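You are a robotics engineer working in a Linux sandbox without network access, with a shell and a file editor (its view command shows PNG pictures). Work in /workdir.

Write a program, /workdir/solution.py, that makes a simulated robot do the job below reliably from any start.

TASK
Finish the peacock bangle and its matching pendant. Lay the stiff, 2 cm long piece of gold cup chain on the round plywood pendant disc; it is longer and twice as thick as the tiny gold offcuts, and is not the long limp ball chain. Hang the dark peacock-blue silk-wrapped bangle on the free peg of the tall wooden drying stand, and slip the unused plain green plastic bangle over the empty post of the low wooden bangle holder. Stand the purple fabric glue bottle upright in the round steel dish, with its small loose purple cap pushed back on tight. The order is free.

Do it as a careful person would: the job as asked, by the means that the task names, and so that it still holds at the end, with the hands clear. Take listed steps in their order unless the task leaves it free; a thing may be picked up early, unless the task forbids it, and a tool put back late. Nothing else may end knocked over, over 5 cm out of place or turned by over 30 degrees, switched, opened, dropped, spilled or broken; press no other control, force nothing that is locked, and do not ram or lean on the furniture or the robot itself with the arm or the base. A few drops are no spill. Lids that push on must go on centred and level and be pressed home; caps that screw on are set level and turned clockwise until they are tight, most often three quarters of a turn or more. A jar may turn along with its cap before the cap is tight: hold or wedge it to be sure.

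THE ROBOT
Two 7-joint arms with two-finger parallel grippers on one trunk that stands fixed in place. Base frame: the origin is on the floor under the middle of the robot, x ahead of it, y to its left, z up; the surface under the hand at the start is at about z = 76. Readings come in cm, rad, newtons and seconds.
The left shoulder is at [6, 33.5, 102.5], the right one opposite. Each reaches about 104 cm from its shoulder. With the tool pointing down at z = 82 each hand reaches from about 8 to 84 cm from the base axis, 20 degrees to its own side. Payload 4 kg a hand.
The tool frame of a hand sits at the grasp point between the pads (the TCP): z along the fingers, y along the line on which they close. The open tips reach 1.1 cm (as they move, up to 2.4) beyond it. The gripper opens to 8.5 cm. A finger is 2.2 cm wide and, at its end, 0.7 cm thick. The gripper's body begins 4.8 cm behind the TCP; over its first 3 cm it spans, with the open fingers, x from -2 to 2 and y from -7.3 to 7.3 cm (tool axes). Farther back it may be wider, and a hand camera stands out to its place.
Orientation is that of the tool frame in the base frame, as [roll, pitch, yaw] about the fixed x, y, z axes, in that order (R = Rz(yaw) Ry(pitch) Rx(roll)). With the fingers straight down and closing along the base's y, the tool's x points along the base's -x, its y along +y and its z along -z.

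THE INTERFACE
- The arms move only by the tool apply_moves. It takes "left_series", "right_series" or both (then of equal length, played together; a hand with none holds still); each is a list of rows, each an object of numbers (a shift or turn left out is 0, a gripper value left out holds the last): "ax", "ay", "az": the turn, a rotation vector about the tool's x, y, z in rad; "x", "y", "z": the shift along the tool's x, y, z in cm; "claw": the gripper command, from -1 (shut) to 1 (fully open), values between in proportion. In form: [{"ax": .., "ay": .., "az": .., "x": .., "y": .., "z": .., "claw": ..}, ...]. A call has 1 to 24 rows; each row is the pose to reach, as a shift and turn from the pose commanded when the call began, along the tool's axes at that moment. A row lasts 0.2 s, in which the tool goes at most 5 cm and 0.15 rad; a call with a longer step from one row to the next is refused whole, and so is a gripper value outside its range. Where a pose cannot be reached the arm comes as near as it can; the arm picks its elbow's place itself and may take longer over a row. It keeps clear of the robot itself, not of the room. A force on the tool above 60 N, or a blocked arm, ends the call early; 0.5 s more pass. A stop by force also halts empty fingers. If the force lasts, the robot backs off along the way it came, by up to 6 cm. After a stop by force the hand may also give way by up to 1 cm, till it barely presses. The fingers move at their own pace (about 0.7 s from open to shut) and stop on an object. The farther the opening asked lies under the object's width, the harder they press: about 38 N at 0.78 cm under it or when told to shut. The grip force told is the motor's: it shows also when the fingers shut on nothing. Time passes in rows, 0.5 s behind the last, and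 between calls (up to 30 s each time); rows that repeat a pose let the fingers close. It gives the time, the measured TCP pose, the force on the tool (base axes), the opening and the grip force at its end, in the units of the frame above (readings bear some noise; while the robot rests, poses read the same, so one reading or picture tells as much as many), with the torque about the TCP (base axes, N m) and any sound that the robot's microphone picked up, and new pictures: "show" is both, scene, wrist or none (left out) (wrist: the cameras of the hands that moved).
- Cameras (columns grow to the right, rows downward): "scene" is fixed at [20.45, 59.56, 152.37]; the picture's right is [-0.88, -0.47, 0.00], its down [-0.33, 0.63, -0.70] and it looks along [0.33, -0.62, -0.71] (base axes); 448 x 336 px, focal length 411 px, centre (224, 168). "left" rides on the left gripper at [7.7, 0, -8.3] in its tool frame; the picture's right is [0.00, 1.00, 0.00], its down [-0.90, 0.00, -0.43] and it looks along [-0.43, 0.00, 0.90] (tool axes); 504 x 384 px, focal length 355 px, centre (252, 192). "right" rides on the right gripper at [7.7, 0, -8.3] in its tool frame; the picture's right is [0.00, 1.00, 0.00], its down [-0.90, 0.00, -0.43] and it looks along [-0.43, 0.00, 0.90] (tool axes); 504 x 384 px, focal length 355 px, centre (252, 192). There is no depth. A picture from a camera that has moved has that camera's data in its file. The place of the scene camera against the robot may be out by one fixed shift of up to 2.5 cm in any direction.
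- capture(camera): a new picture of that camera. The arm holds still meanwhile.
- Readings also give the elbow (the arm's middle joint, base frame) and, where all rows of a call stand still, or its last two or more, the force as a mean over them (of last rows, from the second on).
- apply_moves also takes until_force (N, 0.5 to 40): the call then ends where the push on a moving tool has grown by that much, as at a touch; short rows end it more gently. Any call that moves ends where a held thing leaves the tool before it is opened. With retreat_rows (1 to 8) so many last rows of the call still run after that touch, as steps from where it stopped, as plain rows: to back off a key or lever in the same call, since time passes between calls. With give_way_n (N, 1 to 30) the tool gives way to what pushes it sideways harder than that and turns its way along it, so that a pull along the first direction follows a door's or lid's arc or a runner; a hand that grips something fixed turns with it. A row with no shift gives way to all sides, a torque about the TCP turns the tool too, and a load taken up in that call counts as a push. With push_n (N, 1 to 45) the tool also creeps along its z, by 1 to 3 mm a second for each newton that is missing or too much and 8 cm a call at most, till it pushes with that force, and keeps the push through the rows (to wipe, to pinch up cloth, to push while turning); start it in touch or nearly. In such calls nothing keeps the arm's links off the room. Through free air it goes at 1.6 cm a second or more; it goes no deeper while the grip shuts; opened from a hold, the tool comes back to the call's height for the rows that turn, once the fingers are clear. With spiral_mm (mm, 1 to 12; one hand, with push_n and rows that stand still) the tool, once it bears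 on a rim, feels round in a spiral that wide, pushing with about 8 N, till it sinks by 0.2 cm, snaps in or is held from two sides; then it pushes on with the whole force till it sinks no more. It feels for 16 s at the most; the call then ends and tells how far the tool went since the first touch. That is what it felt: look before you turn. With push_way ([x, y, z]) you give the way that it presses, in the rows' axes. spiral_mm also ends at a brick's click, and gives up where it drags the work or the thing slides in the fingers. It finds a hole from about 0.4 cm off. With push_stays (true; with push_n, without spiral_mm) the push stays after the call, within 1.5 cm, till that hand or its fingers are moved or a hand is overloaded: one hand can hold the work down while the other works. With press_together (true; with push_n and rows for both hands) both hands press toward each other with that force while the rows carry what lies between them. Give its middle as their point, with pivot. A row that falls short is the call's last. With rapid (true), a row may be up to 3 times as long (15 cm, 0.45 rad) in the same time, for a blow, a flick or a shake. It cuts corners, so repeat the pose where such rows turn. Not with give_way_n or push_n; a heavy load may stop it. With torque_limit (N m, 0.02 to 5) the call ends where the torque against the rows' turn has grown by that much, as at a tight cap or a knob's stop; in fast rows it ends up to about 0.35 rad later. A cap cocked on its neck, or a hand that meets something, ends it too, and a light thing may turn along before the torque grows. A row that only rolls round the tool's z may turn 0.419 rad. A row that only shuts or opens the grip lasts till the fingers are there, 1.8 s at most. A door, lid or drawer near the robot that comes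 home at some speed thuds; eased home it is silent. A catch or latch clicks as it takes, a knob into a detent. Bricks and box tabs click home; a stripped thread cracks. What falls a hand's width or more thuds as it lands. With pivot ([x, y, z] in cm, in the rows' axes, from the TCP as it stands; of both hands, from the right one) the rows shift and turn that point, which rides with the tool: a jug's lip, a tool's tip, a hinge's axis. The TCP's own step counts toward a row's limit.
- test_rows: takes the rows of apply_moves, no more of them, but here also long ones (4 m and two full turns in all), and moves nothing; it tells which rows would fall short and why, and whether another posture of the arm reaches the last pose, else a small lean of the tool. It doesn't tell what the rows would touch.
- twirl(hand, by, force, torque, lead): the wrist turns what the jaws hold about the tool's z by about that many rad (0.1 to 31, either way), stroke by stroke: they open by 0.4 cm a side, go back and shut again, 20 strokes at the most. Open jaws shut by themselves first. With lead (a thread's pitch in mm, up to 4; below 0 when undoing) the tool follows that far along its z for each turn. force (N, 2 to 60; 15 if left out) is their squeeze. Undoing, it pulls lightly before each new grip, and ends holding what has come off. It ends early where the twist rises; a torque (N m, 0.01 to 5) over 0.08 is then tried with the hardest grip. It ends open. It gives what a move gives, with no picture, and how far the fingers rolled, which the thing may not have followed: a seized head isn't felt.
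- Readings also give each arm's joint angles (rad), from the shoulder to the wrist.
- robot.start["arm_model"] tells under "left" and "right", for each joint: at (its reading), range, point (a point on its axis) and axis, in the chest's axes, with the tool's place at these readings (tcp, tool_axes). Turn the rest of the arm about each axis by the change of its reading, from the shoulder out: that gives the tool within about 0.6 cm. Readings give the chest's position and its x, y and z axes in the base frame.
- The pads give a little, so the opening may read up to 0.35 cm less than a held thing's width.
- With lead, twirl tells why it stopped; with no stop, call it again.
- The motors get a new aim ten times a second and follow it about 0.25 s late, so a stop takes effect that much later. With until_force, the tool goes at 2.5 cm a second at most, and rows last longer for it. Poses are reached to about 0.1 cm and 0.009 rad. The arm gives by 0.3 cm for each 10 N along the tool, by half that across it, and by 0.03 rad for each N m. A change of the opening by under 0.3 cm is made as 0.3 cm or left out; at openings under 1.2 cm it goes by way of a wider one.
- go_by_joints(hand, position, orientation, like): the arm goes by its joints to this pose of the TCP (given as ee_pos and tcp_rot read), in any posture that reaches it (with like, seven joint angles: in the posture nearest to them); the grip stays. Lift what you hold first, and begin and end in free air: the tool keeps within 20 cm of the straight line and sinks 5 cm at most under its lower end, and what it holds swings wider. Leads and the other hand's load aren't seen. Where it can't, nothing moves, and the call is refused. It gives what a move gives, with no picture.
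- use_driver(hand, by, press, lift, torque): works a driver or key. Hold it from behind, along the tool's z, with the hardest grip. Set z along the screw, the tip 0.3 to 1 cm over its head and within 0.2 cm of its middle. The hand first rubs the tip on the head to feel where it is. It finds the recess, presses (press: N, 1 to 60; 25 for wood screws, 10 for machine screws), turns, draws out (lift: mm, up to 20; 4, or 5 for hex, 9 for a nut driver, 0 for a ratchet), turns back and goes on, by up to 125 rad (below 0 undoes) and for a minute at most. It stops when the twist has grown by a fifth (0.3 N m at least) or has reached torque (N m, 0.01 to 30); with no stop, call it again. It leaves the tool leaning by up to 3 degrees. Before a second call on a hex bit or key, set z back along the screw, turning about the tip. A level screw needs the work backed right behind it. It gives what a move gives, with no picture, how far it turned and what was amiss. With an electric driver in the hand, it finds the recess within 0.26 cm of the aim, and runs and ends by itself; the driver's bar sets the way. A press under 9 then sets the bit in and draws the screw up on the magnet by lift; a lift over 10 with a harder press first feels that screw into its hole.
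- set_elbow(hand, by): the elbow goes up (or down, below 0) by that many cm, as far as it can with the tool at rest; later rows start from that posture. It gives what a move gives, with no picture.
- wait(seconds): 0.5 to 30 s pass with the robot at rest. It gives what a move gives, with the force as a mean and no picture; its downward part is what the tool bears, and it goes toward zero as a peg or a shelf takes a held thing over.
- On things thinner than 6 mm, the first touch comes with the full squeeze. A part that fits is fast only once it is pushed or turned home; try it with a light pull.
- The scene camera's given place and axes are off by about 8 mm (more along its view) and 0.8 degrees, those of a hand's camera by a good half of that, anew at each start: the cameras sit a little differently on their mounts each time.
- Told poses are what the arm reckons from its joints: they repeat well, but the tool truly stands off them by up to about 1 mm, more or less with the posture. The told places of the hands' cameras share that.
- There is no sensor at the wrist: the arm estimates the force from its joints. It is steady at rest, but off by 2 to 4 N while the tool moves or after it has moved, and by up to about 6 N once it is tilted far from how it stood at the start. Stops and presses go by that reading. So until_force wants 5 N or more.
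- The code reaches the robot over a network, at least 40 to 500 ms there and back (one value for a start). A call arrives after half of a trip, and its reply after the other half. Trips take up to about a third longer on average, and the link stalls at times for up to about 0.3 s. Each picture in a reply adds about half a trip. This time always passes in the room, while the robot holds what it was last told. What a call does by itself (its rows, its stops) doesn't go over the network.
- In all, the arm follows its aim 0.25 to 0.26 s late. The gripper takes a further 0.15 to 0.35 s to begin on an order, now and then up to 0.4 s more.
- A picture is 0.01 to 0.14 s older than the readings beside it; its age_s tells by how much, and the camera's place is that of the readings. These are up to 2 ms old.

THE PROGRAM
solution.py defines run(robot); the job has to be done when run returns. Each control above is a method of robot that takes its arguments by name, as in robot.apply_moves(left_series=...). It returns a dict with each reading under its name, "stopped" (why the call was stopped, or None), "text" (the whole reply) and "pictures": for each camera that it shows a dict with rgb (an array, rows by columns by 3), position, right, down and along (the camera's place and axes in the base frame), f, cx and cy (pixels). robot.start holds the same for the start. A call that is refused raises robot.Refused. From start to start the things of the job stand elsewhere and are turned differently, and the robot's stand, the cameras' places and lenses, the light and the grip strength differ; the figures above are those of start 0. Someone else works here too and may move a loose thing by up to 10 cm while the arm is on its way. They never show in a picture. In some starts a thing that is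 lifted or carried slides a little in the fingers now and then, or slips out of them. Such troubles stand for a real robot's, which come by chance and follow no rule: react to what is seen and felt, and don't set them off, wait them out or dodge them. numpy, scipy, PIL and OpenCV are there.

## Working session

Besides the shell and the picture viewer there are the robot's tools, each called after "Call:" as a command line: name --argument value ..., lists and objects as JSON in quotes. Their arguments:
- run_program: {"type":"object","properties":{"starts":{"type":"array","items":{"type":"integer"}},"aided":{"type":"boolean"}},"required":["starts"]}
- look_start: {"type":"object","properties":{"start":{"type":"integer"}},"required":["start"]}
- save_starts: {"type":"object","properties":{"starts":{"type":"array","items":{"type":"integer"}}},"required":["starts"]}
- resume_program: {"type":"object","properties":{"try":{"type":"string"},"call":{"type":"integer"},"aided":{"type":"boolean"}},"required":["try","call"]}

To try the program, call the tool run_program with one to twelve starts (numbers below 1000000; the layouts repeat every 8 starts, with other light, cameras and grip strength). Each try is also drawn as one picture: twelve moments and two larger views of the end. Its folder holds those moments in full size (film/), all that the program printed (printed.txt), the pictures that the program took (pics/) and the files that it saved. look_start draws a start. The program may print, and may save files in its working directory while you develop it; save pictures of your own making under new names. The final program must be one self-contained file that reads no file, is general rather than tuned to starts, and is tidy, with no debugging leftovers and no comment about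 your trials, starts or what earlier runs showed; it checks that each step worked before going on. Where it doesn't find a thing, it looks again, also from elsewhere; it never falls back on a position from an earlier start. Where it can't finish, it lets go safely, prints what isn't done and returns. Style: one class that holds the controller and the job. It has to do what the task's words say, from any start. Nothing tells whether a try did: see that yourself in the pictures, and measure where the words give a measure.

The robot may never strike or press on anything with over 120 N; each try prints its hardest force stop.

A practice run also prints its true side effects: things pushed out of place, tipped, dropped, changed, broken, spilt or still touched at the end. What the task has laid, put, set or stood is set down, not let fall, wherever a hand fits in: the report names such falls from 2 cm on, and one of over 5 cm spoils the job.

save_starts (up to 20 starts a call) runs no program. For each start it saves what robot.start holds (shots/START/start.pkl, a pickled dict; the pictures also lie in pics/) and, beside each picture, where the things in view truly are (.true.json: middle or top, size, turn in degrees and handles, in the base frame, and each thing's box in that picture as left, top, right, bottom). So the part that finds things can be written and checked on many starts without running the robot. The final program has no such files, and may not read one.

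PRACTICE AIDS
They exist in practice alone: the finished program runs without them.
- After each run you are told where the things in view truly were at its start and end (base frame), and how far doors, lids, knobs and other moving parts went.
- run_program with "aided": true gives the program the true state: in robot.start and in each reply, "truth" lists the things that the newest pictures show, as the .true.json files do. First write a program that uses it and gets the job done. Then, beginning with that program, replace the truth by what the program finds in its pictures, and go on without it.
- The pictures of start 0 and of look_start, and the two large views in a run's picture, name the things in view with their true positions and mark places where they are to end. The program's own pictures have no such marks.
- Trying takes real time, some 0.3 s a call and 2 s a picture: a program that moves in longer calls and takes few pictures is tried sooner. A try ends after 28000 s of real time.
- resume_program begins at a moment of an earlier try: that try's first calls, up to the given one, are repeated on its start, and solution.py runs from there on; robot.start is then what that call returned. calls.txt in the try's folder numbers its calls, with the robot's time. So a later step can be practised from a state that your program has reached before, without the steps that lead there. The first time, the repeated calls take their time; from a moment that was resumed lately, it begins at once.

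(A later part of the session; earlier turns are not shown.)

Call:
run_program --starts '[86,87,88,89,90,91,92,93]'

```text
start 86: the program ran to its end; ended at 623 s after 343 calls; force stops 0; side effects: none; picture: runs/069_start86/film.png
truly, at the start (base frame, cm): gold cup chain middle [48.1, -6.2, 76.2], turned -139.0 degrees; plywood pendant disc middle [53.5, 7.3, 76.1], turned -8.0 degrees; peacock silk bangle middle [80.1, 9.2, 76.6], turned -90.0 degrees; drying peg top [55.0, -35.5, 92.7], turned -90.0 degrees; plastic bangle middle [78.6, -10.4, 76.6], turned -90.0 degrees; front bangle post top [52.4, 26.0, 77.4], turned -90.0 degrees; fabric glue bottle middle [73.2, -4.7, 77.9], turned 94.0 degrees; steel dish middle [92.3, -22.5, 77.6], turned -47.0 degrees; beaded silk bangle middle [53.2, -24.5, 89.7], turned -90.0 degrees; beaded silk bangle middle [55.6, -24.5, 89.7], turned -90.0 degrees; beaded silk bangle middle [58.0, -24.5, 89.7], turned -90.0 degrees; plastic bangle middle [61.5, 26.1, 82.9], turned -18.0 degrees; drying stand middle [56.0, -30.0, 84.7], turned -90.0 degrees; plastic bangle middle [61.7, 25.9, 81.7], turned -36.0 degrees; plastic bangle middle [61.6, 26.1, 80.5], turned -54.0 degrees; bangle holder middle [57.0, 26.0, 80.6], turned -90.0 degrees
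truly, at the end (base frame, cm): plywood pendant disc middle [53.5, 7.3, 76.1], turned -8.0 degrees; peacock silk bangle middle [54.5, -35.5, 89.7], turned -90.0 degrees; drying peg top [55.0, -35.5, 92.7], turned -90.0 degrees; plastic bangle middle [52.2, 25.8, 78.0], turned -30.0 degrees; front bangle post top [52.3, 26.0, 77.4], turned -90.0 degrees; fabric glue bottle middle [92.2, -22.5, 84.0], turned -150.0 degrees; steel dish middle [92.3, -22.5, 77.6], turned -47.0 degrees; beaded silk bangle middle [53.2, -24.5, 89.7], turned -90.0 degrees; beaded silk bangle middle [55.6, -24.5, 89.7], turned -90.0 degrees; beaded silk bangle middle [58.0, -24.5, 89.7], turned -90.0 degrees; drying stand middle [56.0, -30.0, 84.7], turned -90.0 degrees
truly, parts that move: tweezer leg turns from 0 (shut) to 5 (open) degrees: -0 at the start, -0 to -0 on the way, -0 at the end; glue gun trigger turns from 0 (shut) to 22 (open) degrees: -0 at the start, -0 to -0 on the way, -0 at the end
green bangle: a thread had to be laid aside first
The job is done.

start 87: the program ran to its end; ended at 971 s after 392 calls; force stops 0; side effects: none; picture: runs/069_start87/film.png
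truly, at the start (base frame, cm): gold cup chain middle [40.8, 18.7, 76.2], turned -19.0 degrees; plywood pendant disc middle [32.8, 7.4, 76.1], turned 166.0 degrees; peacock silk bangle middle [70.1, 14.2, 76.6], turned -90.0 degrees; drying peg top [45.0, -30.5, 92.7], turned -90.0 degrees; plastic bangle middle [68.5, -5.4, 76.6], turned -90.0 degrees; front bangle post top [42.4, 31.0, 77.4], turned -90.0 degrees; fabric glue bottle middle [63.2, 0.3, 77.9], turned 94.0 degrees; steel dish middle [85.5, -13.6, 77.6], turned -102.0 degrees; beaded silk bangle middle [48.0, -19.5, 89.7], turned -90.0 degrees; beaded silk bangle middle [45.6, -19.5, 89.7], turned -90.0 degrees; beaded silk bangle middle [43.2, -19.5, 89.7], turned -90.0 degrees; drying stand middle [46.0, -25.0, 84.7], turned -90.0 degrees; plastic bangle middle [51.5, 31.1, 82.9], turned -18.0 degrees; plastic bangle middle [51.7, 30.8, 81.7], turned -36.0 degrees; glue cap middle [47.0, 1.0, 77.5], turned -90.0 degrees; plastic bangle middle [51.6, 31.0, 80.5], turned -54.0 degrees
truly, at the end (base frame, cm): gold cup chain middle [32.9, 7.5, 76.5], turned -45.0 degrees; plywood pendant disc middle [32.9, 7.5, 76.1], turned 166.0 degrees; peacock silk bangle middle [44.9, -30.6, 89.7], turned -83.0 degrees; drying peg top [45.0, -30.6, 92.7], turned -90.0 degrees; fabric glue bottle middle [85.5, -13.5, 84.0], turned -150.0 degrees; steel dish middle [85.5, -13.6, 77.6], turned -102.0 degrees; glue gun switch middle [68.0, -62.1, 79.1], slid to 0.0 (shut 0.0, open 0.8); glue gun trigger middle [70.0, -58.8, 77.6], turned to -0.0 degrees (shut 0.0, open 22.0); hot glue gun middle [68.9, -57.6, 77.6], turned -90.0 degrees; silicone mat middle [69.0, -59.0, 76.2], turned -90.0 degrees; glue stick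 middle [73.0, -65.0, 77.6], slid to 0.0 (shut 0.0, open 5.5); blue stone strip middle [62.2, -35.9, 76.5], turned -8.0 degrees
truly, parts that move: tweezer leg turns from 0 (shut) to 5 (open) degrees: -0 at the start, -0 to -0 on the way, -0 at the end; gold trim drawer slides from 0 (shut) to 105 (open) mm: 0 at the start, 0 to 0 on the way, 0 at the end; red stone drawer slides from 0 (shut) to 105 (open) mm: 0 at the start, 0 to 0 on the way, 0 at the end; glue gun trigger turns from 0 (shut) to 22 (open) degrees: -0 at the start, -0 to -0 on the way, -0 at the end; glue gun switch slides from 0 (shut) to 8 (open) mm: 0 at the start, 0 to 0 on the way, 0 at the end; glue stick slides from 0 (shut) to 55 (open) mm: 0 at the start, 0 to 0 on the way, 0 at the end
green bangle: a thread had to be laid aside first
peacock bangle: it slipped out of the fingers
The job is done.

start 88: the program ran to its end; ended at 619 s after 352 calls; force stops 0; side effects: none; picture: runs/069_start88/film.png
truly, at the start (base frame, cm): gold cup chain middle [38.6, -6.3, 76.2], turned -48.0 degrees; plywood pendant disc middle [38.7, 14.1, 76.1], turned 116.0 degrees; peacock silk bangle middle [75.1, 9.2, 76.6], turned -90.0 degrees; drying peg top [50.0, -35.5, 92.7], turned -90.0 degrees; plastic bangle middle [73.5, -10.4, 76.6], turned -90.0 degrees; front bangle post top [47.4, 26.0, 77.4], turned -90.0 degrees; fabric glue bottle middle [68.2, -4.7, 77.9], turned 94.0 degrees; steel dish middle [91.0, -20.3, 77.6], turned 58.0 degrees; beaded silk bangle middle [48.2, -24.5, 89.7], turned -90.0 degrees; beaded silk bangle middle [50.6, -24.5, 89.7], turned -90.0 degrees; beaded silk bangle middle [53.0, -24.5, 89.7], turned -90.0 degrees; drying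 stand middle [51.0, -30.0, 84.7], turned -90.0 degrees; plastic bangle middle [56.5, 26.1, 82.9], turned -18.0 degrees; plastic bangle middle [56.7, 25.8, 81.7], turned -36.0 degrees; plastic bangle middle [56.6, 26.0, 80.5], turned -54.0 degrees; plastic bangle middle [56.4, 25.8, 79.3], turned -72.0 degrees
truly, at the end (base frame, cm): gold cup chain middle [38.7, 14.0, 76.5], turned -30.0 degrees; plywood pendant disc middle [38.7, 14.1, 76.1], turned 116.0 degrees; peacock silk bangle middle [49.5, -35.5, 89.7], turned 91.0 degrees; drying peg top [50.0, -35.5, 92.7], turned -90.0 degrees; plastic bangle middle [47.3, 25.9, 78.0], turned -21.0 degrees; front bangle post top [47.4, 26.0, 77.4], turned -90.0 degrees; fabric glue bottle middle [90.9, -20.2, 84.0], turned -147.0 degrees; steel dish middle [91.0, -20.3, 77.6], turned 58.0 degrees; beaded silk bangle middle [50.6, -24.5, 89.7], turned -90.0 degrees; beaded silk bangle middle [48.2, -24.5, 89.7], turned -90.0 degrees; beaded silk bangle middle [53.0, -24.5, 89.7], turned -90.0 degrees; glue gun trigger middle [75.0, -63.8, 77.6], turned to -0.0 degrees (shut 0.0, open 22.0); silk strand middle [63.7, 40.1, 76.1]; silicone mat middle [74.0, -64.0, 76.2], turned -90.0 degrees; hot glue gun middle [73.9, -62.6, 77.6], turned -90.0 degrees; blue stone strip middle [67.2, -40.9, 76.5], turned -8.0 degrees
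truly, parts that move: tweezer leg turns from 0 (shut) to 5 (open) degrees: -0 at the start, -0 to -0 on the way, -0 at the end; glue gun trigger turns from 0 (shut) to 22 (open) degrees: -0 at the start, -0 to -0 on the way, -0 at the end; lamp shade turns from -35 (shut) to 35 (open) degrees: -0.3 at the start, -0.3 to -0.3 on the way, -0.3 at the end; lamp arm turns from -60 (shut) to 45 (open) degrees: -0 at the start, -0 to -0 on the way, -0 at the end; red stone drawer slides from 0 (shut) to 105 (open) mm: 0 at the start, 0 to 0 on the way, 0 at the end
green bangle: a thread had to be laid aside first
The job is done.

start 89: the program ran to its end; ended at 653 s after 354 calls; force stops 0; side effects: none; picture: runs/069_start89/film.png
truly, at the start (base frame, cm): gold cup chain middle [68.7, 22.1, 76.2], turned 163.0 degrees; plywood pendant disc middle [45.3, 21.4, 76.1], turned -78.0 degrees; peacock silk bangle middle [75.1, 19.2, 76.6], turned -90.0 degrees; drying peg top [50.0, -25.5, 92.7], turned -90.0 degrees; plastic bangle middle [73.5, -0.4, 76.6], turned -90.0 degrees; front bangle post top [47.4, 36.0, 77.4], turned -90.0 degrees; fabric glue bottle middle [68.2, 5.3, 77.9], turned 94.0 degrees; steel dish middle [87.7, -12.9, 77.6], turned 57.0 degrees; beaded silk bangle middle [48.2, -14.5, 89.7], turned -90.0 degrees; beaded silk bangle middle [50.6, -14.5, 89.7], turned -90.0 degrees; beaded silk bangle middle [53.0, -14.5, 89.7], turned -90.0 degrees; plastic bangle middle [56.5, 36.1, 82.9], turned -18.0 degrees; plastic bangle middle [56.7, 35.8, 81.7], turned -36.0 degrees; plastic bangle middle [56.6, 36.0, 80.5], turned -54.0 degrees; plastic bangle middle [56.4, 35.8, 79.3], turned -72.0 degrees; bangle holder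 middle [52.0, 36.0, 80.6], turned -90.0 degrees
truly, at the end (base frame, cm): gold cup chain middle [45.3, 21.3, 76.5], turned 165.0 degrees; plywood pendant disc middle [45.3, 21.4, 76.1], turned -78.0 degrees; peacock silk bangle middle [49.4, -25.5, 89.7], turned 88.0 degrees; drying peg top [50.0, -25.5, 92.7], turned -90.0 degrees; plastic bangle middle [47.2, 35.9, 78.0], turned -15.0 degrees; front bangle post top [47.4, 35.9, 77.4], turned -90.0 degrees; fabric glue bottle middle [87.7, -13.2, 84.0], turned -120.0 degrees; steel dish middle [87.7, -12.9, 77.6], turned 57.0 degrees; plastic bangle middle [56.4, 35.9, 82.9], turned -18.0 degrees; plastic bangle middle [56.6, 35.7, 81.7], turned -36.0 degrees; silk strand middle [63.7, 50.1, 76.1]; plastic bangle middle [56.5, 35.9, 80.5], turned -54.0 degrees; glue gun switch middle [73.0, -57.1, 79.1], slid to 0.0 (shut 0.0, open 0.8); plastic bangle middle [56.4, 35.7, 79.3], turned -72.0 degrees; plastic bangle middle [56.5, 35.9, 78.1], turned -90.0 degrees; bangle holder middle [51.9, 35.9, 80.6], turned -90.0 degrees
truly, parts that move: tweezer leg turns from 0 (shut) to 5 (open) degrees: -0 at the start, -0 to -0 on the way, -0 at the end; red stone drawer slides from 0 (shut) to 105 (open) mm: 0 at the start, 0 to 0 on the way, 0 at the end; gold trim drawer slides from 0 (shut) to 105 (open) mm: 0 at the start, 0 to 0 on the way, 0 at the end; glue gun switch slides from 0 (shut) to 8 (open) mm: 0 at the start, 0 to 0 on the way, 0 at the end; glue gun trigger turns from 0 (shut) to 22 (open) degrees: -0 at the start, -0 to -0 on the way, -0 at the end
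green bangle: a thread had to be laid aside first
The job is done.

start 90: the program ran to its end; ended at 719 s after 358 calls; force stops 0; side effects: none; picture: runs/069_start90/film.png
truly, at the start (base frame, cm): gold cup chain middle [47.8, -2.8, 76.2], turned 99.0 degrees; plywood pendant disc middle [45.4, 12.5, 76.1], turned -112.0 degrees; peacock silk bangle middle [80.1, 14.2, 76.6], turned -90.0 degrees; drying peg top [55.0, -30.5, 92.7], turned -90.0 degrees; plastic bangle middle [78.5, -5.4, 76.6], turned -90.0 degrees; front bangle post top [52.4, 31.0, 77.4], turned -90.0 degrees; fabric glue bottle middle [73.2, 0.3, 77.9], turned 94.0 degrees; steel dish middle [96.0, -11.2, 77.6], turned 163.0 degrees; beaded silk bangle middle [53.2, -19.5, 89.7], turned -90.0 degrees; beaded silk bangle middle [55.6, -19.5, 89.7], turned -90.0 degrees; beaded silk bangle middle [58.0, -19.5, 89.7], turned -90.0 degrees; drying stand middle [56.0, -25.0, 84.7], turned -90.0 degrees; plastic bangle middle [61.5, 31.1, 82.9], turned -18.0 degrees; plastic bangle middle [61.7, 30.8, 81.7], turned -36.0 degrees; plastic bangle middle [61.6, 31.0, 80.5], turned -54.0 degrees; glue cap middle [57.0, 1.0, 77.5], turned -90.0 degrees
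truly, at the end (base frame, cm): gold cup chain middle [45.3, 12.4, 76.5], turned 165.0 degrees; plywood pendant disc middle [45.4, 12.5, 76.1], turned -112.0 degrees; peacock silk bangle middle [54.5, -30.4, 89.7], turned -89.0 degrees; drying peg top [55.0, -30.5, 92.7], turned -90.0 degrees; plastic bangle middle [52.1, 30.8, 78.1], turned -15.0 degrees; front bangle post top [52.4, 30.9, 77.5], turned -90.0 degrees; fabric glue bottle middle [96.1, -11.3, 84.0], turned -91.0 degrees; steel dish middle [96.0, -11.2, 77.6], turned 163.0 degrees; plastic bangle middle [61.5, 30.8, 82.9], turned -18.0 degrees; silk strand middle [68.7, 45.1, 76.1]; plastic bangle middle [61.7, 30.6, 81.7], turned -36.0 degrees; plastic bangle middle [61.5, 30.8, 80.5], turned -54.0 degrees
truly, parts that move: tweezer leg turns from 0 (shut) to 5 (open) degrees: -0 at the start, -0 to -0 on the way, -0 at the end
green bangle: a thread had to be laid aside first
The job is done.

start 91: the program ran to its end; ended at 619 s after 352 calls; force stops 0; side effects: none; picture: runs/069_start91/film.png
truly, at the start (base frame, cm): gold cup chain middle [36.8, 11.5, 76.2], turned 170.0 degrees; plywood pendant disc middle [47.7, 13.9, 76.1], turned 152.0 degrees; peacock silk bangle middle [75.1, 14.2, 76.6], turned -90.0 degrees; drying peg top [50.0, -30.5, 92.7], turned -90.0 degrees; plastic bangle middle [73.5, -5.4, 76.6], turned -90.0 degrees; front bangle post top [47.4, 31.0, 77.4], turned -90.0 degrees; fabric glue bottle middle [68.2, 0.3, 77.9], turned 94.0 degrees; steel dish middle [91.4, -18.2, 77.6], turned 161.0 degrees; beaded silk bangle middle [48.2, -19.5, 89.7], turned -90.0 degrees; beaded silk bangle middle [50.6, -19.5, 89.7], turned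 -90.0 degrees; beaded silk bangle middle [53.0, -19.5, 89.7], turned -90.0 degrees; drying stand middle [51.0, -25.0, 84.7], turned -90.0 degrees; plastic bangle middle [56.5, 31.1, 82.9], turned -18.0 degrees; tweezer leg middle [67.3, -20.0, 76.4], turned to -0.0 degrees (shut 0.0, open 5.0); tweezers middle [68.5, -19.4, 76.4], turned -2.0 degrees; plastic bangle middle [56.7, 30.8, 81.7], turned -36.0 degrees
truly, at the end (base frame, cm): gold cup chain middle [47.7, 13.8, 76.5], turned 150.0 degrees; plywood pendant disc middle [47.7, 13.9, 76.1], turned 152.0 degrees; peacock silk bangle middle [49.6, -30.4, 89.7], turned -90.0 degrees; drying peg top [50.0, -30.5, 92.7], turned -90.0 degrees; plastic bangle middle [47.3, 30.8, 78.0], turned -16.0 degrees; front bangle post top [47.4, 30.8, 77.4], turned -89.0 degrees; fabric glue bottle middle [91.6, -18.8, 84.0], turned -136.0 degrees; steel dish middle [91.4, -18.2, 77.6], turned 161.0 degrees; glue gun switch middle [73.0, -62.1, 79.1], slid to 0.0 (shut 0.0, open 0.8); silk strand middle [63.7, 45.1, 76.1]; plastic bangle middle [56.5, 31.0, 82.8], turned -17.0 degrees; glue gun trigger middle [75.0, -58.8, 77.6], turned to -0.0 degrees (shut 0.0, open 22.0); plastic bangle middle [56.6, 30.8, 81.6], turned -35.0 degrees; hot glue gun middle [73.9, -57.6, 77.6], turned -90.0 degrees; silicone mat middle [74.0, -59.0, 76.2], turned -90.0 degrees; plastic bangle middle [56.5, 31.0, 80.4], turned -53.0 degrees
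truly, parts that move: tweezer leg turns from 0 (shut) to 5 (open) degrees: -0 at the start, -0 to -0 on the way, -0 at the end; red stone drawer slides from 0 (shut) to 105 (open) mm: 0 at the start, 0 to 0 on the way, 0 at the end; glue gun trigger turns from 0 (shut) to 22 (open) degrees: -0 at the start, -0 to -0 on the way, -0 at the end; glue gun switch slides from 0 (shut) to 8 (open) mm: 0 at the start, 0 to 0 on the way, 0 at the end
green bangle: a thread had to be laid aside first
The job is done.

start 92: the program ran to its end; ended at 641 s after 352 calls; force stops 0; side effects: none; picture: runs/069_start92/film.png
truly, at the start (base frame, cm): gold cup chain middle [66.4, 5.7, 76.2], turned 51.0 degrees; plywood pendant disc middle [42.3, 8.9, 76.1], turned -38.0 degrees; peacock silk bangle middle [70.1, 14.2, 76.6], turned -90.0 degrees; drying peg top [45.0, -30.5, 92.7], turned -90.0 degrees; plastic bangle middle [68.5, -5.4, 76.6], turned -90.0 degrees; front bangle post top [42.4, 31.0, 77.4], turned -90.0 degrees; fabric glue bottle middle [63.2, 0.3, 77.9], turned 94.0 degrees; steel dish middle [81.4, -12.5, 77.6], turned -84.0 degrees; beaded silk bangle middle [48.0, -19.5, 89.7], turned -90.0 degrees; beaded silk bangle middle [45.6, -19.5, 89.7], turned -90.0 degrees; beaded silk bangle middle [43.2, -19.5, 89.7], turned -90.0 degrees; drying stand middle [46.0, -25.0, 84.7], turned -90.0 degrees; plastic bangle middle [51.5, 31.1, 82.9], turned -18.0 degrees; round stone middle [62.1, -28.0, 76.5], turned 35.0 degrees; plastic bangle middle [51.7, 30.8, 81.7], turned -36.0 degrees; tweezer leg middle [62.3, -20.0, 76.4], turned to -0.0 degrees (shut 0.0, open 5.0)
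truly, at the end (base frame, cm): gold cup chain middle [42.4, 8.9, 76.5], turned -30.0 degrees; plywood pendant disc middle [42.3, 8.9, 76.1], turned -38.0 degrees; peacock silk bangle middle [44.7, -30.6, 89.7], turned -91.0 degrees; drying peg top [45.0, -30.5, 92.7], turned -90.0 degrees; plastic bangle middle [42.1, 30.9, 78.0], turned -16.0 degrees; front bangle post top [42.4, 31.0, 77.4], turned -90.0 degrees; fabric glue bottle middle [81.4, -12.5, 84.0], turned -135.0 degrees; steel dish middle [81.4, -12.5, 77.6], turned -84.0 degrees; glue gun switch middle [68.0, -62.1, 79.1], slid to 0.0 (shut 0.0, open 0.8); silk strand middle [58.7, 45.0, 76.1]; glue gun trigger middle [70.0, -58.8, 77.6], turned to -0.0 degrees (shut 0.0, open 22.0); hot glue gun middle [68.9, -57.6, 77.6], turned -90.0 degrees; silicone mat middle [69.0, -59.0, 76.2], turned -90.0 degrees; plastic bangle middle [51.4, 31.0, 82.9], turned -18.0 degrees; glue stick middle [73.0, -65.0, 77.6], slid to 0.0 (shut 0.0, open 5.5); plastic bangle middle [51.6, 30.8, 81.7], turned -36.0 degrees
truly, parts that move: tweezer leg turns from 0 (shut) to 5 (open) degrees: -0 at the start, -0 to -0 on the way, -0 at the end; glue gun trigger turns from 0 (shut) to 22 (open) degrees: -0 at the start, -0 to -0 on the way, -0 at the end; lamp shade turns from -35 (shut) to 35 (open) degrees: -0.3 at the start, -0.3 to -0.3 on the way, -0.3 at the end; red stone drawer slides from 0 (shut) to 105 (open) mm: 0 at the start, 0 to 0 on the way, 0 at the end; gold trim drawer slides from 0 (shut) to 105 (open) mm: 0 at the start, 0 to 0 on the way, 0 at the end; glue gun switch slides from 0 (shut) to 8 (open) mm: 0 at the start, 0 to 0 on the way, 0 at the end; glue stick slides from 0 (shut) to 55 (open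) mm: 0 at the start, 0 to 0 on the way, 0 at the end
green bangle: a thread had to be laid aside first
The job is done.

start 93: the program ran to its end; ended at 998 s after 439 calls; force stops 0; side effects: none; picture: runs/069_start93/film.png
truly, at the start (base frame, cm): gold cup chain middle [76.3, 29.7, 76.2], turned 6.0 degrees; plywood pendant disc middle [50.1, 22.2, 76.1], turned -3.0 degrees; peacock silk bangle middle [80.1, 19.2, 76.6], turned -90.0 degrees; drying peg top [55.0, -25.5, 92.7], turned -90.0 degrees; plastic bangle middle [78.5, -0.4, 76.6], turned -90.0 degrees; front bangle post top [52.4, 36.0, 77.4], turned -90.0 degrees; fabric glue bottle middle [73.2, 5.3, 77.9], turned 94.0 degrees; steel dish middle [93.2, -8.5, 77.6], turned -83.0 degrees; beaded silk bangle middle [53.2, -14.5, 89.7], turned -90.0 degrees; beaded silk bangle middle [55.6, -14.5, 89.7], turned -90.0 degrees; beaded silk bangle middle [58.0, -14.5, 89.7], turned -90.0 degrees; drying stand middle [56.0, -20.0, 84.7], turned -90.0 degrees; plastic bangle middle [61.5, 36.1, 82.9], turned -18.0 degrees; plastic bangle middle [61.7, 35.8, 81.7], turned -36.0 degrees; plastic bangle middle [61.6, 36.0, 80.5], turned -54.0 degrees; plastic bangle middle [61.4, 35.8, 79.3], turned -72.0 degrees
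truly, at the end (base frame, cm): gold cup chain middle [50.0, 22.2, 76.5], turned 0.0 degrees; plywood pendant disc middle [50.1, 22.2, 76.1], turned -3.0 degrees; peacock silk bangle middle [54.5, -25.5, 89.7], turned -89.0 degrees; drying peg top [55.0, -25.5, 92.7], turned -90.0 degrees; plastic bangle middle [52.4, 35.8, 78.0], turned -29.0 degrees; front bangle post top [52.4, 36.0, 77.4], turned -90.0 degrees; fabric glue bottle middle [92.7, -7.8, 84.0], turned 147.0 degrees; steel dish middle [93.2, -8.5, 77.6], turned -83.0 degrees; plastic bangle middle [61.4, 36.0, 82.9], turned -18.0 degrees; plastic bangle middle [61.6, 35.8, 81.7], turned -36.0 degrees; plastic bangle middle [61.5, 36.0, 80.5], turned -54.0 degrees; silk strand middle [68.7, 50.1, 76.1]; plastic bangle middle [61.4, 35.8, 79.3], turned -72.0 degrees; bangle holder middle [56.9, 36.0, 80.6], turned -90.0 degrees; plastic bangle middle [61.5, 36.0, 78.1], turned -90.0 degrees
truly, parts that move: tweezer leg turns from 0 (shut) to 5 (open) degrees: -0 at the start, -0 to -0 on the way, -0 at the end; glue gun switch slides from 0 (shut) to 8 (open) mm: 0 at the start, 0 to 0 on the way, 0 at the end
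glue cap: it slipped out of the fingers
glue cap: the right hand was stopped: stopped in row 3 (right hand): the held thing left the tool; the commanded pose is now the measured one
glue cap: it slipped out of the fingers
glue bottle: it has slid in the fingers
green bangle: a thread had to be laid aside first
cup chain: it slipped out of the fingers
The job is done.
```

View /workdir/runs/069_start93/film.png

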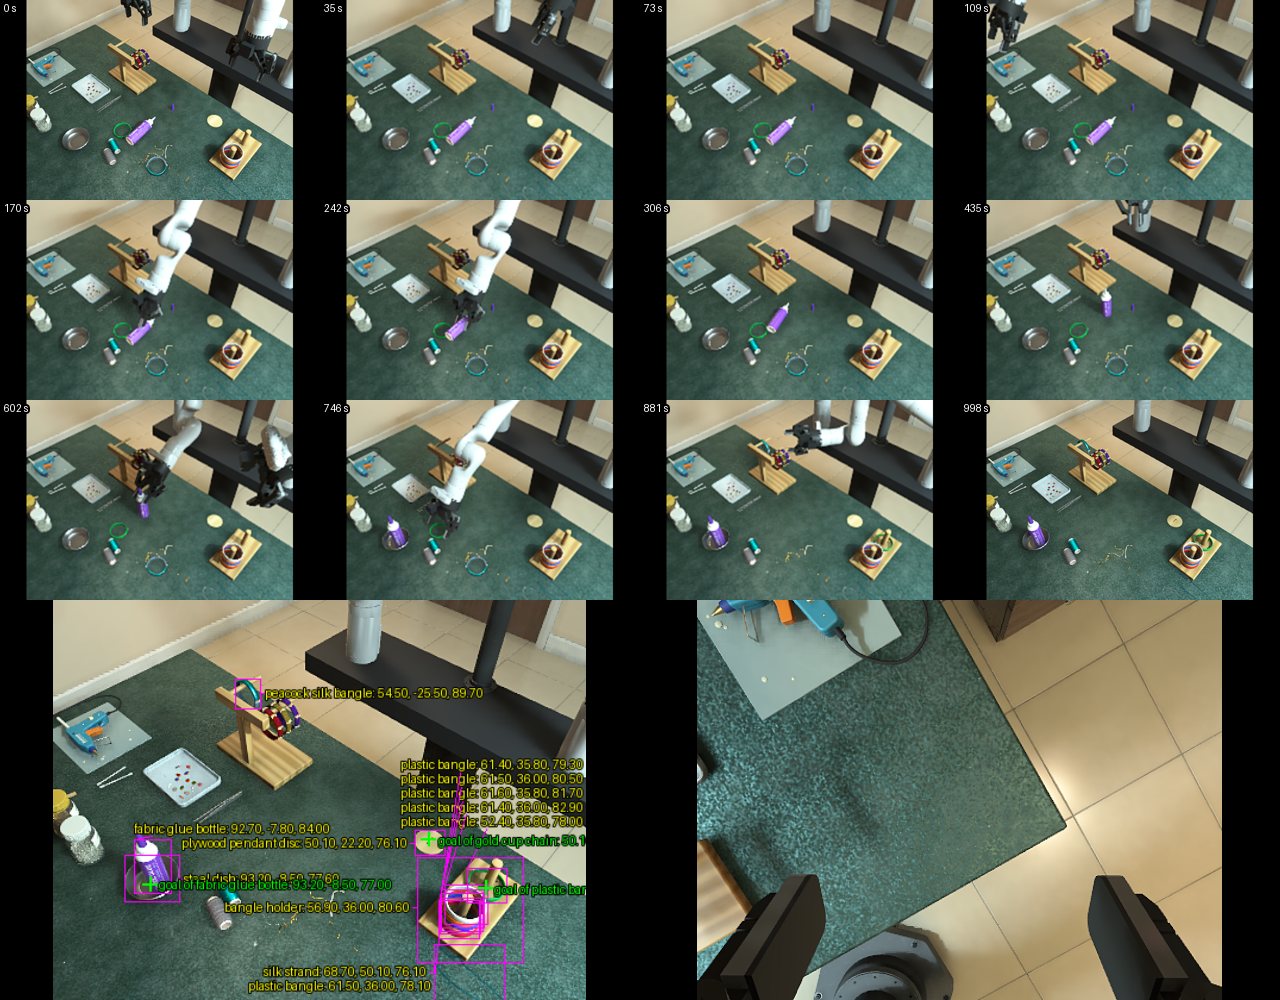

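```bash
cd /workdir && cat src/1_head.py
```

```text
"""Finish the peacock bangle and its pendant with a two-armed robot.

The hand cameras survey the table and are calibrated on its grain. Each thing is a set of convex
parts whose outline is fitted to colour cues in several pictures. Grips and placings are chosen
by the room that they leave to hand and arm, and loads travel just above the table. The bottle is
capped where it has been stood on the bare table, and goes into the dish after that. Every pick
and every placing is checked by eye just before and just after it, and a step that did not work
is planned anew from what is seen.

Lengths are in cm. A pose is a 4 x 4 matrix in the base frame.
"""
import contextlib
import itertools
import warnings
from operator import itemgetter
from types import SimpleNamespace as Record

import cv2
import numpy as np
from scipy.ndimage import (binary_dilation, binary_erosion, map_coordinates, maximum_filter1d,
                           median_filter)
from scipy.optimize import least_squares, minimize
from scipy.spatial import ConvexHull
from scipy.spatial.transform import Rotation

warnings.filterwarnings('ignore', 'Gimbal lock')             # the angles are valid all the same

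HANDS = ('left', 'right')
OTHER = {'left': 'right', 'right': 'left'}
SIDE = {'left': 1, 'right': -1}
AHEAD, LEFT, UP = np.eye(3)
RED, GREEN, BLUE = range(3)
DEGREE = np.pi / 180
BEARINGS = np.arange(0, 360, 1.5) * DEGREE

TABLE_HEIGHT = 76.0                                          # refined by the calibration
WORK_AREA = ((20, 116), (-62, 62))

# What goes where, in the order of work.
DESTINATIONS = {'cap': 'bottle', 'bottle': 'dish', 'green': 'holder', 'peacock': 'stand',
                'chain': 'disc'}
BANGLES = ('green', 'peacock')
WATCHED = ('bottle', 'cap', 'peacock')                       # the free hand watches these being put
EXPOSED = ('peacock', 'bottle')                              # later steps could knock these down

STAND_OFF = 9.0                                              # a straight approach or retreat
CARRY_HEIGHT = 3.0                                           # of a load's underside over the table
TOUCH = 40.0                                                 # the planning cost of a collision
LEAST_MATCH, USUAL_MATCH = 0.4, 0.78                         # of an outline that counts as seen

# Errors that a fit allows for: shifts along x, y, z and turns about them.
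FIXED = (0, 0, 0, 0, 0, 0)
RESTING = (0.5, 0.5, 0, 0, 0, 0.15)
LOOSE = (0.8, 0.8, 0.8, 0.25, 0.25, 0.25)
SLID = (0.4, 0.03, 0.4, 0, 0, 0)
SLID_AND_TURNED = (0.4, 0.03, 0.4, 0, 0.15, 0)

# Camera places (x, y, z) and tool headings and tilts of the left hand's survey; the right mirrors.
SURVEY = ((52, 32, 124, 15, 20), (50, 10, 122, -55, 20), (66, 2, 120, -35, 30),
          (84, 6, 118, -15, 40), (88, 26, 120, 5, 38), (74, 22, 120, 35, 32),
          (64, 20, 114, 55, 30), (48, 30, 116, -5, 45))


def handling(squeeze=0, nods=(0,), convincing=0, **more):
    """Describe how a thing is taken and put.

    contact: where the pads meet its axis; sink: how far their lowest corner goes below that.
    floor: how high they stay over its underside.
    angles: between the fingers and its axis, the best first.
    width: where it is gripped; reads: the openings that prove a grip.
    opening, squeeze: the openings asked before and while it is held.
    convincing: the match that tells it from its look-alikes in a close view.
    nods: the tilts at which it may be let go, as it rights itself from them.
    run_up: the straight last stretch of a placing; play: the error that may be taken out unseen.
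    limits: how far it may end beside, short of and past its goal, and how many degrees askew.
    """
    return Record(squeeze=squeeze, nods=nods, convincing=convincing, **more)


HANDLING = {
    'bottle': handling(contact=7.2, sink=1.3, floor=0.5, angles=(57, 50, 64, 72, 82, 95, 110, 125),
                       width=3.8, reads=(3.2, 4.3), opening=6.0,
                       run_up=4.5, play=1.0, limits=(1.6, 0.7, 0.7, 7)),
    'cap': handling(contact=1.7, sink=0.8, floor=0.2, angles=(55, 47, 63, 75, 90, 105, 120),
                    width=1.2, reads=(0.7, 1.8), opening=2.5,
                    run_up=4.1, play=0.15, limits=(0.7, 0.9, 0.9, 15)),
    'green': handling(contact=0, sink=0.6, floor=0.12, angles=(27, 35, 43, 50),
                      width=6.8, reads=(6.0, 7.4), opening=8.3, nods=(0, -6, 6, -12, 12),
                      run_up=10.0, play=1.5, limits=(3.0, 1.0, 1.0, 25)),
    'peacock': handling(contact=0, sink=0.6, floor=0.12, angles=(35, 27, 43, 50),
                        width=6.9, reads=(4.2, 5.9), opening=8.5, squeeze=4.8, nods=(0, -8, 8),
                        run_up=7.0, play=1.0, limits=(1.7, 3.0, 5.0, 60)),
    'chain': handling(contact=0.2, sink=0, floor=0.4, angles=(0, 8, 16, 24, 32),
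                      width=0.37, reads=(0.28, 0.6), opening=1.6, convincing=0.68,
                      run_up=3.5, play=1.5, limits=(1.8, 0.7, 0.7, 20)),
}


# ---------------------------------------------------------------------------------- geometry

def frame(axes=np.eye(3), place=(0, 0, 0)):
    pose = np.eye(4)
    pose[:3, :3], pose[:3, 3] = axes, place
    return pose


def turn(vector):
    return cv2.Rodrigues(np.array(vector, float))[0]


def turn_vector(axes):
    return Rotation.from_matrix(axes).as_rotvec()


def swing(source, target):
    """The rotation vector that takes one unit vector to another by the shortest way."""
    normal = np.cross(source, target)
    sine = np.linalg.norm(normal)
    return normal * np.arctan2(sine, source @ target) / max(sine, 1e-9)


def wrapped(angle):
    return (angle + np.pi) % (2 * np.pi) - np.pi


def corner_angle(side, other_side, opposite):
    """The angle between two sides of a triangle."""
    return np.arccos((side ** 2 + other_side ** 2 - opposite ** 2) / (2 * side * other_side))


def carried(pose, points):
    return np.asarray(points) @ pose[:3, :3].T + pose[:3, 3]


def shifted(pose, by):
    return frame(pose[:3, :3], pose[:3, 3] + by)


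def apart(first, second):
    """The distance and the angle between two poses."""
    return (np.linalg.norm(first[:3, 3] - second[:3, 3]),
            np.linalg.norm(turn_vector(first[:3, :3].T @ second[:3, :3])))


def between(start, end, stride=3.5):
    """Poses on the straight way from one pose to another, each within one row of the last."""
    distance, angle = apart(start, end)
    count = int(max(distance / stride, angle / 0.12)) + 1
    vector = turn_vector(start[:3, :3].T @ end[:3, :3])
    return [frame(start[:3, :3] @ turn(vector * share),
                  start[:3, 3] + (end[:3, 3] - start[:3, 3]) * share)
            for share in np.arange(1, count + 1) / count]


def along(stations, stride=3.5):
    """Poses on the straight ways from each station to the next."""
    return [pose for leg in zip(stations, stations[1:]) for pose in between(*leg, stride)]


def drawn_back(tool, by):
    return shifted(tool, -by * tool[:3, 2])


def leaning(heading, tilt, flipped=False):
    """Tool axes with the fingers leaning from straight down towards a heading.

    The camera is on the upper side of the hand, or on the lower side when flipped.
    """
    down = np.diag([-1, 1, -1] if flipped else [1, -1, -1])
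    return turn(UP * heading) @ turn(-LEFT * tilt) @ down


def from_segment(points, start, end):
    """The distances of points from a line segment."""
    line = end - start
    share = np.clip((points - start) @ line / (line @ line), 0, 1)
    return np.linalg.norm(points - start - share[:, None] * line, axis=1)


def ramp(values, low, high):
    return np.clip((values - low) / (high - low), 0, 1)


def paint(canvas, pixels, value):
    """Fill the convex hull of some pixel positions."""
    hull = cv2.convexHull(np.round(np.clip(pixels, -5e3, 5e3) * 16).astype(np.int32))
    cv2.fillConvexPoly(canvas, hull, value, cv2.LINE_8, 4)


# ------------------------------------------------------------------------------------ shapes

def block(x, y, z):
    return np.array(list(itertools.product(x, y, z)), float)


def revolved(sections, angles=np.arange(20) * np.pi / 10):
    """Corners of (radius, height) sections turned about z."""
    return np.array([[r * np.cos(a), r * np.sin(a), z] for r, z in sections for a in angles])


def hollow(sections, count=20):
    """A ring with this cross-section, as convex pieces."""
    return [revolved(sections, np.array([i, i + 1]) * 2 * np.pi / count) for i in range(count)]


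def rod(radius, start, end):
    start, end = np.array(start, float), np.array(end, float)
    length = np.linalg.norm(end - start)
    pose = frame(turn(swing(UP, (end - start) / length)), start)
    return carried(pose, revolved([(radius, 0), (radius, length)]))


def skin(parts, spacing=0.4):
    """Points that cover the surfaces of convex parts."""
    points = []
    for corners in parts:
        for a, b, c in corners[ConvexHull(corners).simplices]:
            steps = int(max(map(np.linalg.norm, (a - b, b - c, c - a))) / spacing) + 1
            i, j = np.tril_indices(steps + 1)
            points.append(a + np.outer(i / steps, b - a) + np.outer(j / steps, c - b))
    points = np.concatenate(points)
    return points[np.unique(np.round(points / spacing), axis=0, return_index=True)[1]]


def thing(title, parts, rests, level, round_when_upright=True, solid=None, aloof=1, vague=()):
    """Describe a thing.

    parts: (colour cue, corners) of its convex parts; the first cue is its main colour.
    rests: (axes, height of its origin) for each way in which it may lie, the safest first.
    level: the height in its own frame at which its main colour is looked for.
    solid: its parts as an obstacle, if they differ from those that are seen.
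    aloof: how much its main colour just beside its outline counts against a match.
    vague: colours that shade or lettering give its main colour; they count neither way.
    """
    corners = np.concatenate([part for _, part in parts])
    low, high = corners.min(axis=0), corners.max(axis=0)
    return Record(title=title, parts=parts, rests=rests, level=level, corners=corners,
                  colours=list(dict.fromkeys(colour for colour, _ in parts)),
                  middle=(low + high) / 2, extent=high - low, size=np.linalg.norm(high - low),
                  round_when_upright=round_when_upright, aloof=aloof, vague=vague,
                  points=skin(solid or [part for _, part in parts]))


def from_thing(points, name, pose):
    """The distances of points from the cylinder that a thing fills."""
    shape = THINGS[name]
    x, y, z = (carried(np.linalg.inv(pose), points) - shape.middle).T
    beyond = np.array([np.hypot(x, y), abs(z)]) - shape.extent[::2, None] / 2
    return np.hypot(*np.maximum(beyond, 0))


UPRIGHT, LYING, MIRRORED = np.eye(3), turn(LEFT * np.pi / 2), np.diag([1, -1, 1])
PEG_TIP, PEG_RADIUS = np.array([-5.5, -5.5, 16.2]), 0.5      # the free peg runs along +x
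POST_FOOT, POST_HEIGHT = np.array([-4.6, 0, 1.4]), 7.7       # the empty post
DISH_FLOOR, DISC_TOP, CAP_SEAT, NOZZLE_TIP = 0.7, 0.3, 12.1, 14.6
CAP = revolved([(0.7, 0), (0.45, 3)])
BANGLE_BORE = 3.1
BANGLE = hollow([(BANGLE_BORE, -0.58), (BANGLE_BORE, 0.58), (3.45, 0.35), (3.45, -0.35)])

THINGS = {
    'bottle': thing(
        'glue bottle',
        [('purple', revolved([(1.9, 0), (1.9, 9.9)])),
         ('white', revolved([(1.9, 9.9), (1.7, 10.4), (1.15, 10.8)])),
         ('white', revolved([(1.15, 10.8), (1.15, CAP_SEAT)])),
         ('white', revolved([(0.48, CAP_SEAT), (0.13, NOZZLE_TIP)]))],
        [(LYING, 1.9), (UPRIGHT, 0), (turn(LEFT * 65 * DEGREE), 2.4)], 5,
        vague=('black', 'white')),
    'cap': thing(
        'glue cap', [('purple', CAP)],
        [(turn(LEFT * 95 * DEGREE), 0.7), (UPRIGHT, 0)], 1.5, vague=('black',)),
    'green': thing(
        'green bangle', [('green', part) for part in BANGLE], [(UPRIGHT, 0.6), (UPRIGHT, 2)], 0),
    'peacock': thing(
        'peacock bangle', [('peacock', part) for part in BANGLE], [(UPRIGHT, 0.6), (UPRIGHT, 2)], 0,
        vague=('grey',)),
    'stand': thing(
        'drying stand',
        [('wood', block((-6, 6), (-10, 10), (0, 1.4))),
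         ('wood', block((3.5, 5.5), (-1.25, 1.25), (1.4, 15))),
         ('wood', block((3.5, 5.5), (-7.5, 7.5), (15, 17.5))),
         ('wood', rod(PEG_RADIUS, PEG_TIP, PEG_TIP + 9 * AHEAD)),
         ('wood', rod(PEG_RADIUS, (-5.5, 5.5, 16.2), (3.5, 5.5, 16.2))),
         ('thing', rod(3.6, (-3.4, 5.5, 13.7), (2.6, 5.5, 13.7)))],
        [(UPRIGHT, 0), (MIRRORED, 0)], 1.4, round_when_upright=False),
    'holder': thing(
        'bangle holder',
        [('wood', block((-9.5, 9.5), (-5, 5), (0, 1.4))),
         ('wood', rod(0.9, POST_FOOT, POST_FOOT + POST_HEIGHT * UP)),
         ('wood', rod(0.9, (4.6, 0, 7.5), (4.6, 0, 9.1))),
         ('thing', rod(3.4, (4.6, 0, 1.4), (4.6, 0, 7.5)))],
        [(UPRIGHT, 0)], 1.4, round_when_upright=False),
    'dish': thing(
        'steel dish', [('thing', revolved([(3.2, 1), (4.75, 3.1)]))], [(UPRIGHT, 0)], 3.1,
        solid=hollow([(2.6, DISH_FLOOR), (3.4, 0), (4.6, 3.1), (4.75, 3.1)])),
    'disc': thing(
        'pendant disc', [('wood', revolved([(3, 0), (3, DISC_TOP)]))], [(UPRIGHT, 0)], DISC_TOP),
    'chain': thing(
        'cup chain', [('gold', block((-1, 1), (-0.19, 0.19), (0, 0.35)))],
        [(UPRIGHT, 0), (UPRIGHT, DISC_TOP)], 0.2, round_when_upright=False, aloof=3),
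}
CAPPED_BOTTLE = THINGS['bottle'].parts[:-1] + [('purple', CAP + CAP_SEAT * UP)]


# -------------------------------------------------------------------------------------- hand

CAMERA_PLACE = np.array([7.7, 0, -8.3])                      # in the tool frame
PAD_HALF_WIDTH, LINK_RADIUS = 1.1, 4.8
FULL_OPENING, PINCH_OPENING = 8.5, 2.0


def tip_reach(opening):
    """How far the finger tips stand beyond the tool's centre; their links swing on an arc."""
    return np.sqrt(5.75 ** 2 - (opening / 2 - 0.55) ** 2) - 3.3


def hand_boxes(opening):
    """The hand as rounded boxes in the tool frame, and the room that each should keep."""
    tip, half = tip_reach(opening), opening / 2
    finger = [((-1.1, 1.1), (half, half + 0.65), (tip - 3.75, tip), 0, 0.5),
              ((-0.8, 0.8), (half + 0.65, half + 1.25), (tip - 4.5, tip - 0.5), 0, 0.5),
              ((-1.5, 1.5), (half, half + 3), (tip - 6.2, tip - 3.75), 0, 1.2),
              ((-2, 2), (0.8 * half, 5.6 + 0.2 * opening), (-9.8, tip - 6), 0, 1.5)]
    body = [((-2, 2), (-2.5, 2.5), (-10, -4.8), 0, 1.5),
            ((-5.4, -3), (-2, 2), (-12, -8.2), 0, 2),
            ((4, 10), (-1.3, 1.3), (-11.7, -8.3), 0, 2),
            ((3.5, 8), (-4.6, 4.6), (-16.4, -14.2), 0, 2.5),
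            ((0, 0), (0, 0), (-25, -11), 3.9, 2.5),
            ((0, 0), (0, 0), (-31, -28), 5.5, 3)]
    mirror = [(x, (-y[1], -y[0]), z, radius, room) for x, y, z, radius, room in finger]
    boxes = finger + mirror + body
    limits = np.array([box[:3] for box in boxes], float)
    return Record(middle=limits.mean(axis=2), half=np.ptp(limits, axis=2) / 2,
                  radius=np.array([box[3] for box in boxes]),
                  room=np.array([box[4] for box in boxes]))


def hand_parts(opening, margin):
    """The corners of the hand's boxes, grown by a margin."""
    boxes = hand_boxes(opening)
    halves = boxes.half + boxes.radius[:, None] + margin
    return boxes.middle[:, None] + halves[:, None] * block((-1, 1), (-1, 1), (-1, 1))


# ------------------------------------------------------------------------------------ colour

TABLE_COLOUR = np.array([0.66, 1, 0.92])


def white_balance(pictures):
    """Channel gains that bring the green table top to its reference colour."""
    pixels = np.concatenate([cv2.blur(rgb, (5, 5))[::6, ::6].reshape(-1, 3) for rgb in pictures])
    pixels = pixels + 1.0
    red, green = pixels[:, 0], pixels[:, 1]
    table = pixels[(green > 1.12 * red) & (green > 40) & (green < 130)]
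    return TABLE_COLOUR / np.median(table / table[:, 1:2], axis=0) if len(table) else np.ones(3)


def colour_cues(rgb, gains):
    """For each colour, how much every pixel looks like it (0 to 1); 'thing' is all but table."""
    gains = gains.astype(np.float32)
    image = cv2.GaussianBlur(rgb.astype(np.float32), (0, 0), 0.7) * gains
    logs = np.log(image + 6)
    red, blue = logs[..., 0] - logs[..., 1], logs[..., 2] - logs[..., 1]
    yellow = np.log((image[..., 0] + 20) / (image[..., 2] + 20))
    spot = cv2.getStructuringElement(cv2.MORPH_ELLIPSE, (17, 17))
    thin_yellow = cv2.morphologyEx(yellow, cv2.MORPH_TOPHAT, spot)
    thin_dark = cv2.morphologyEx(np.log(image[..., 2] + 20), cv2.MORPH_BLACKHAT, spot)
    gold_on_table = ramp(thin_yellow, 0.15, 0.7) * ramp(yellow, -0.1, 0.15)
    gold_on_wood = (ramp(thin_yellow, 0.08, 0.25) * ramp(thin_dark, 0.15, 0.4)
                    * ramp(yellow - thin_yellow, 0, 0.1))
    purple = ramp(blue, 0.2, 0.45) * ramp(red, -0.1, 0.05) * ramp(blue - red, -0.1, 0.1)
    green = ramp(red, -0.5, -0.75) * ramp(blue, -0.18, -0.32)
    green_by_wood = ramp(red, -0.15, -0.3) * ramp(blue, -0.35, -0.5)
    teal = ramp(red, -0.55, -0.75) * ramp(blue - 0.22 * red, -0.06, 0.04)
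    slate = ramp(blue, 0.02, 0.09) * ramp(red, -0.05, -0.15)
    bright, light = image.min(axis=2), cv2.blur(image.max(axis=2), (3, 3))
    warm = ramp(red, -0.28, -0.16)
    return {
        'purple': cv2.morphologyEx(purple, cv2.MORPH_CLOSE, np.ones((7, 7))),
        'green': np.maximum(green, green_by_wood),
        'peacock': np.maximum(teal, slate) * ramp(blue, 0.4, 0.3),
        'gold': np.maximum(gold_on_table, gold_on_wood) * ramp(blue, 0.1, 0) * ramp(red, 0.8, 0.6),
        'white': warm * ramp(bright, 35, 65) * ramp(abs(blue + 0.03), 0.27, 0.17),
        'black': ramp(light, 38, 24) * ramp(red, -0.2, -0.1),
        'grey': ramp(light, 75, 55) * ramp(abs(red + 0.07), 0.27, 0.17),
        'wood': warm * np.maximum(ramp(blue, -0.08, -0.18), ramp(bright, 170, 200)),
        'thing': np.maximum.reduce([warm, ramp(blue, 0.08, 0.2), ramp(blue, -0.25, -0.35),
                                    ramp(red, -0.65, -0.85)]),
    }
```

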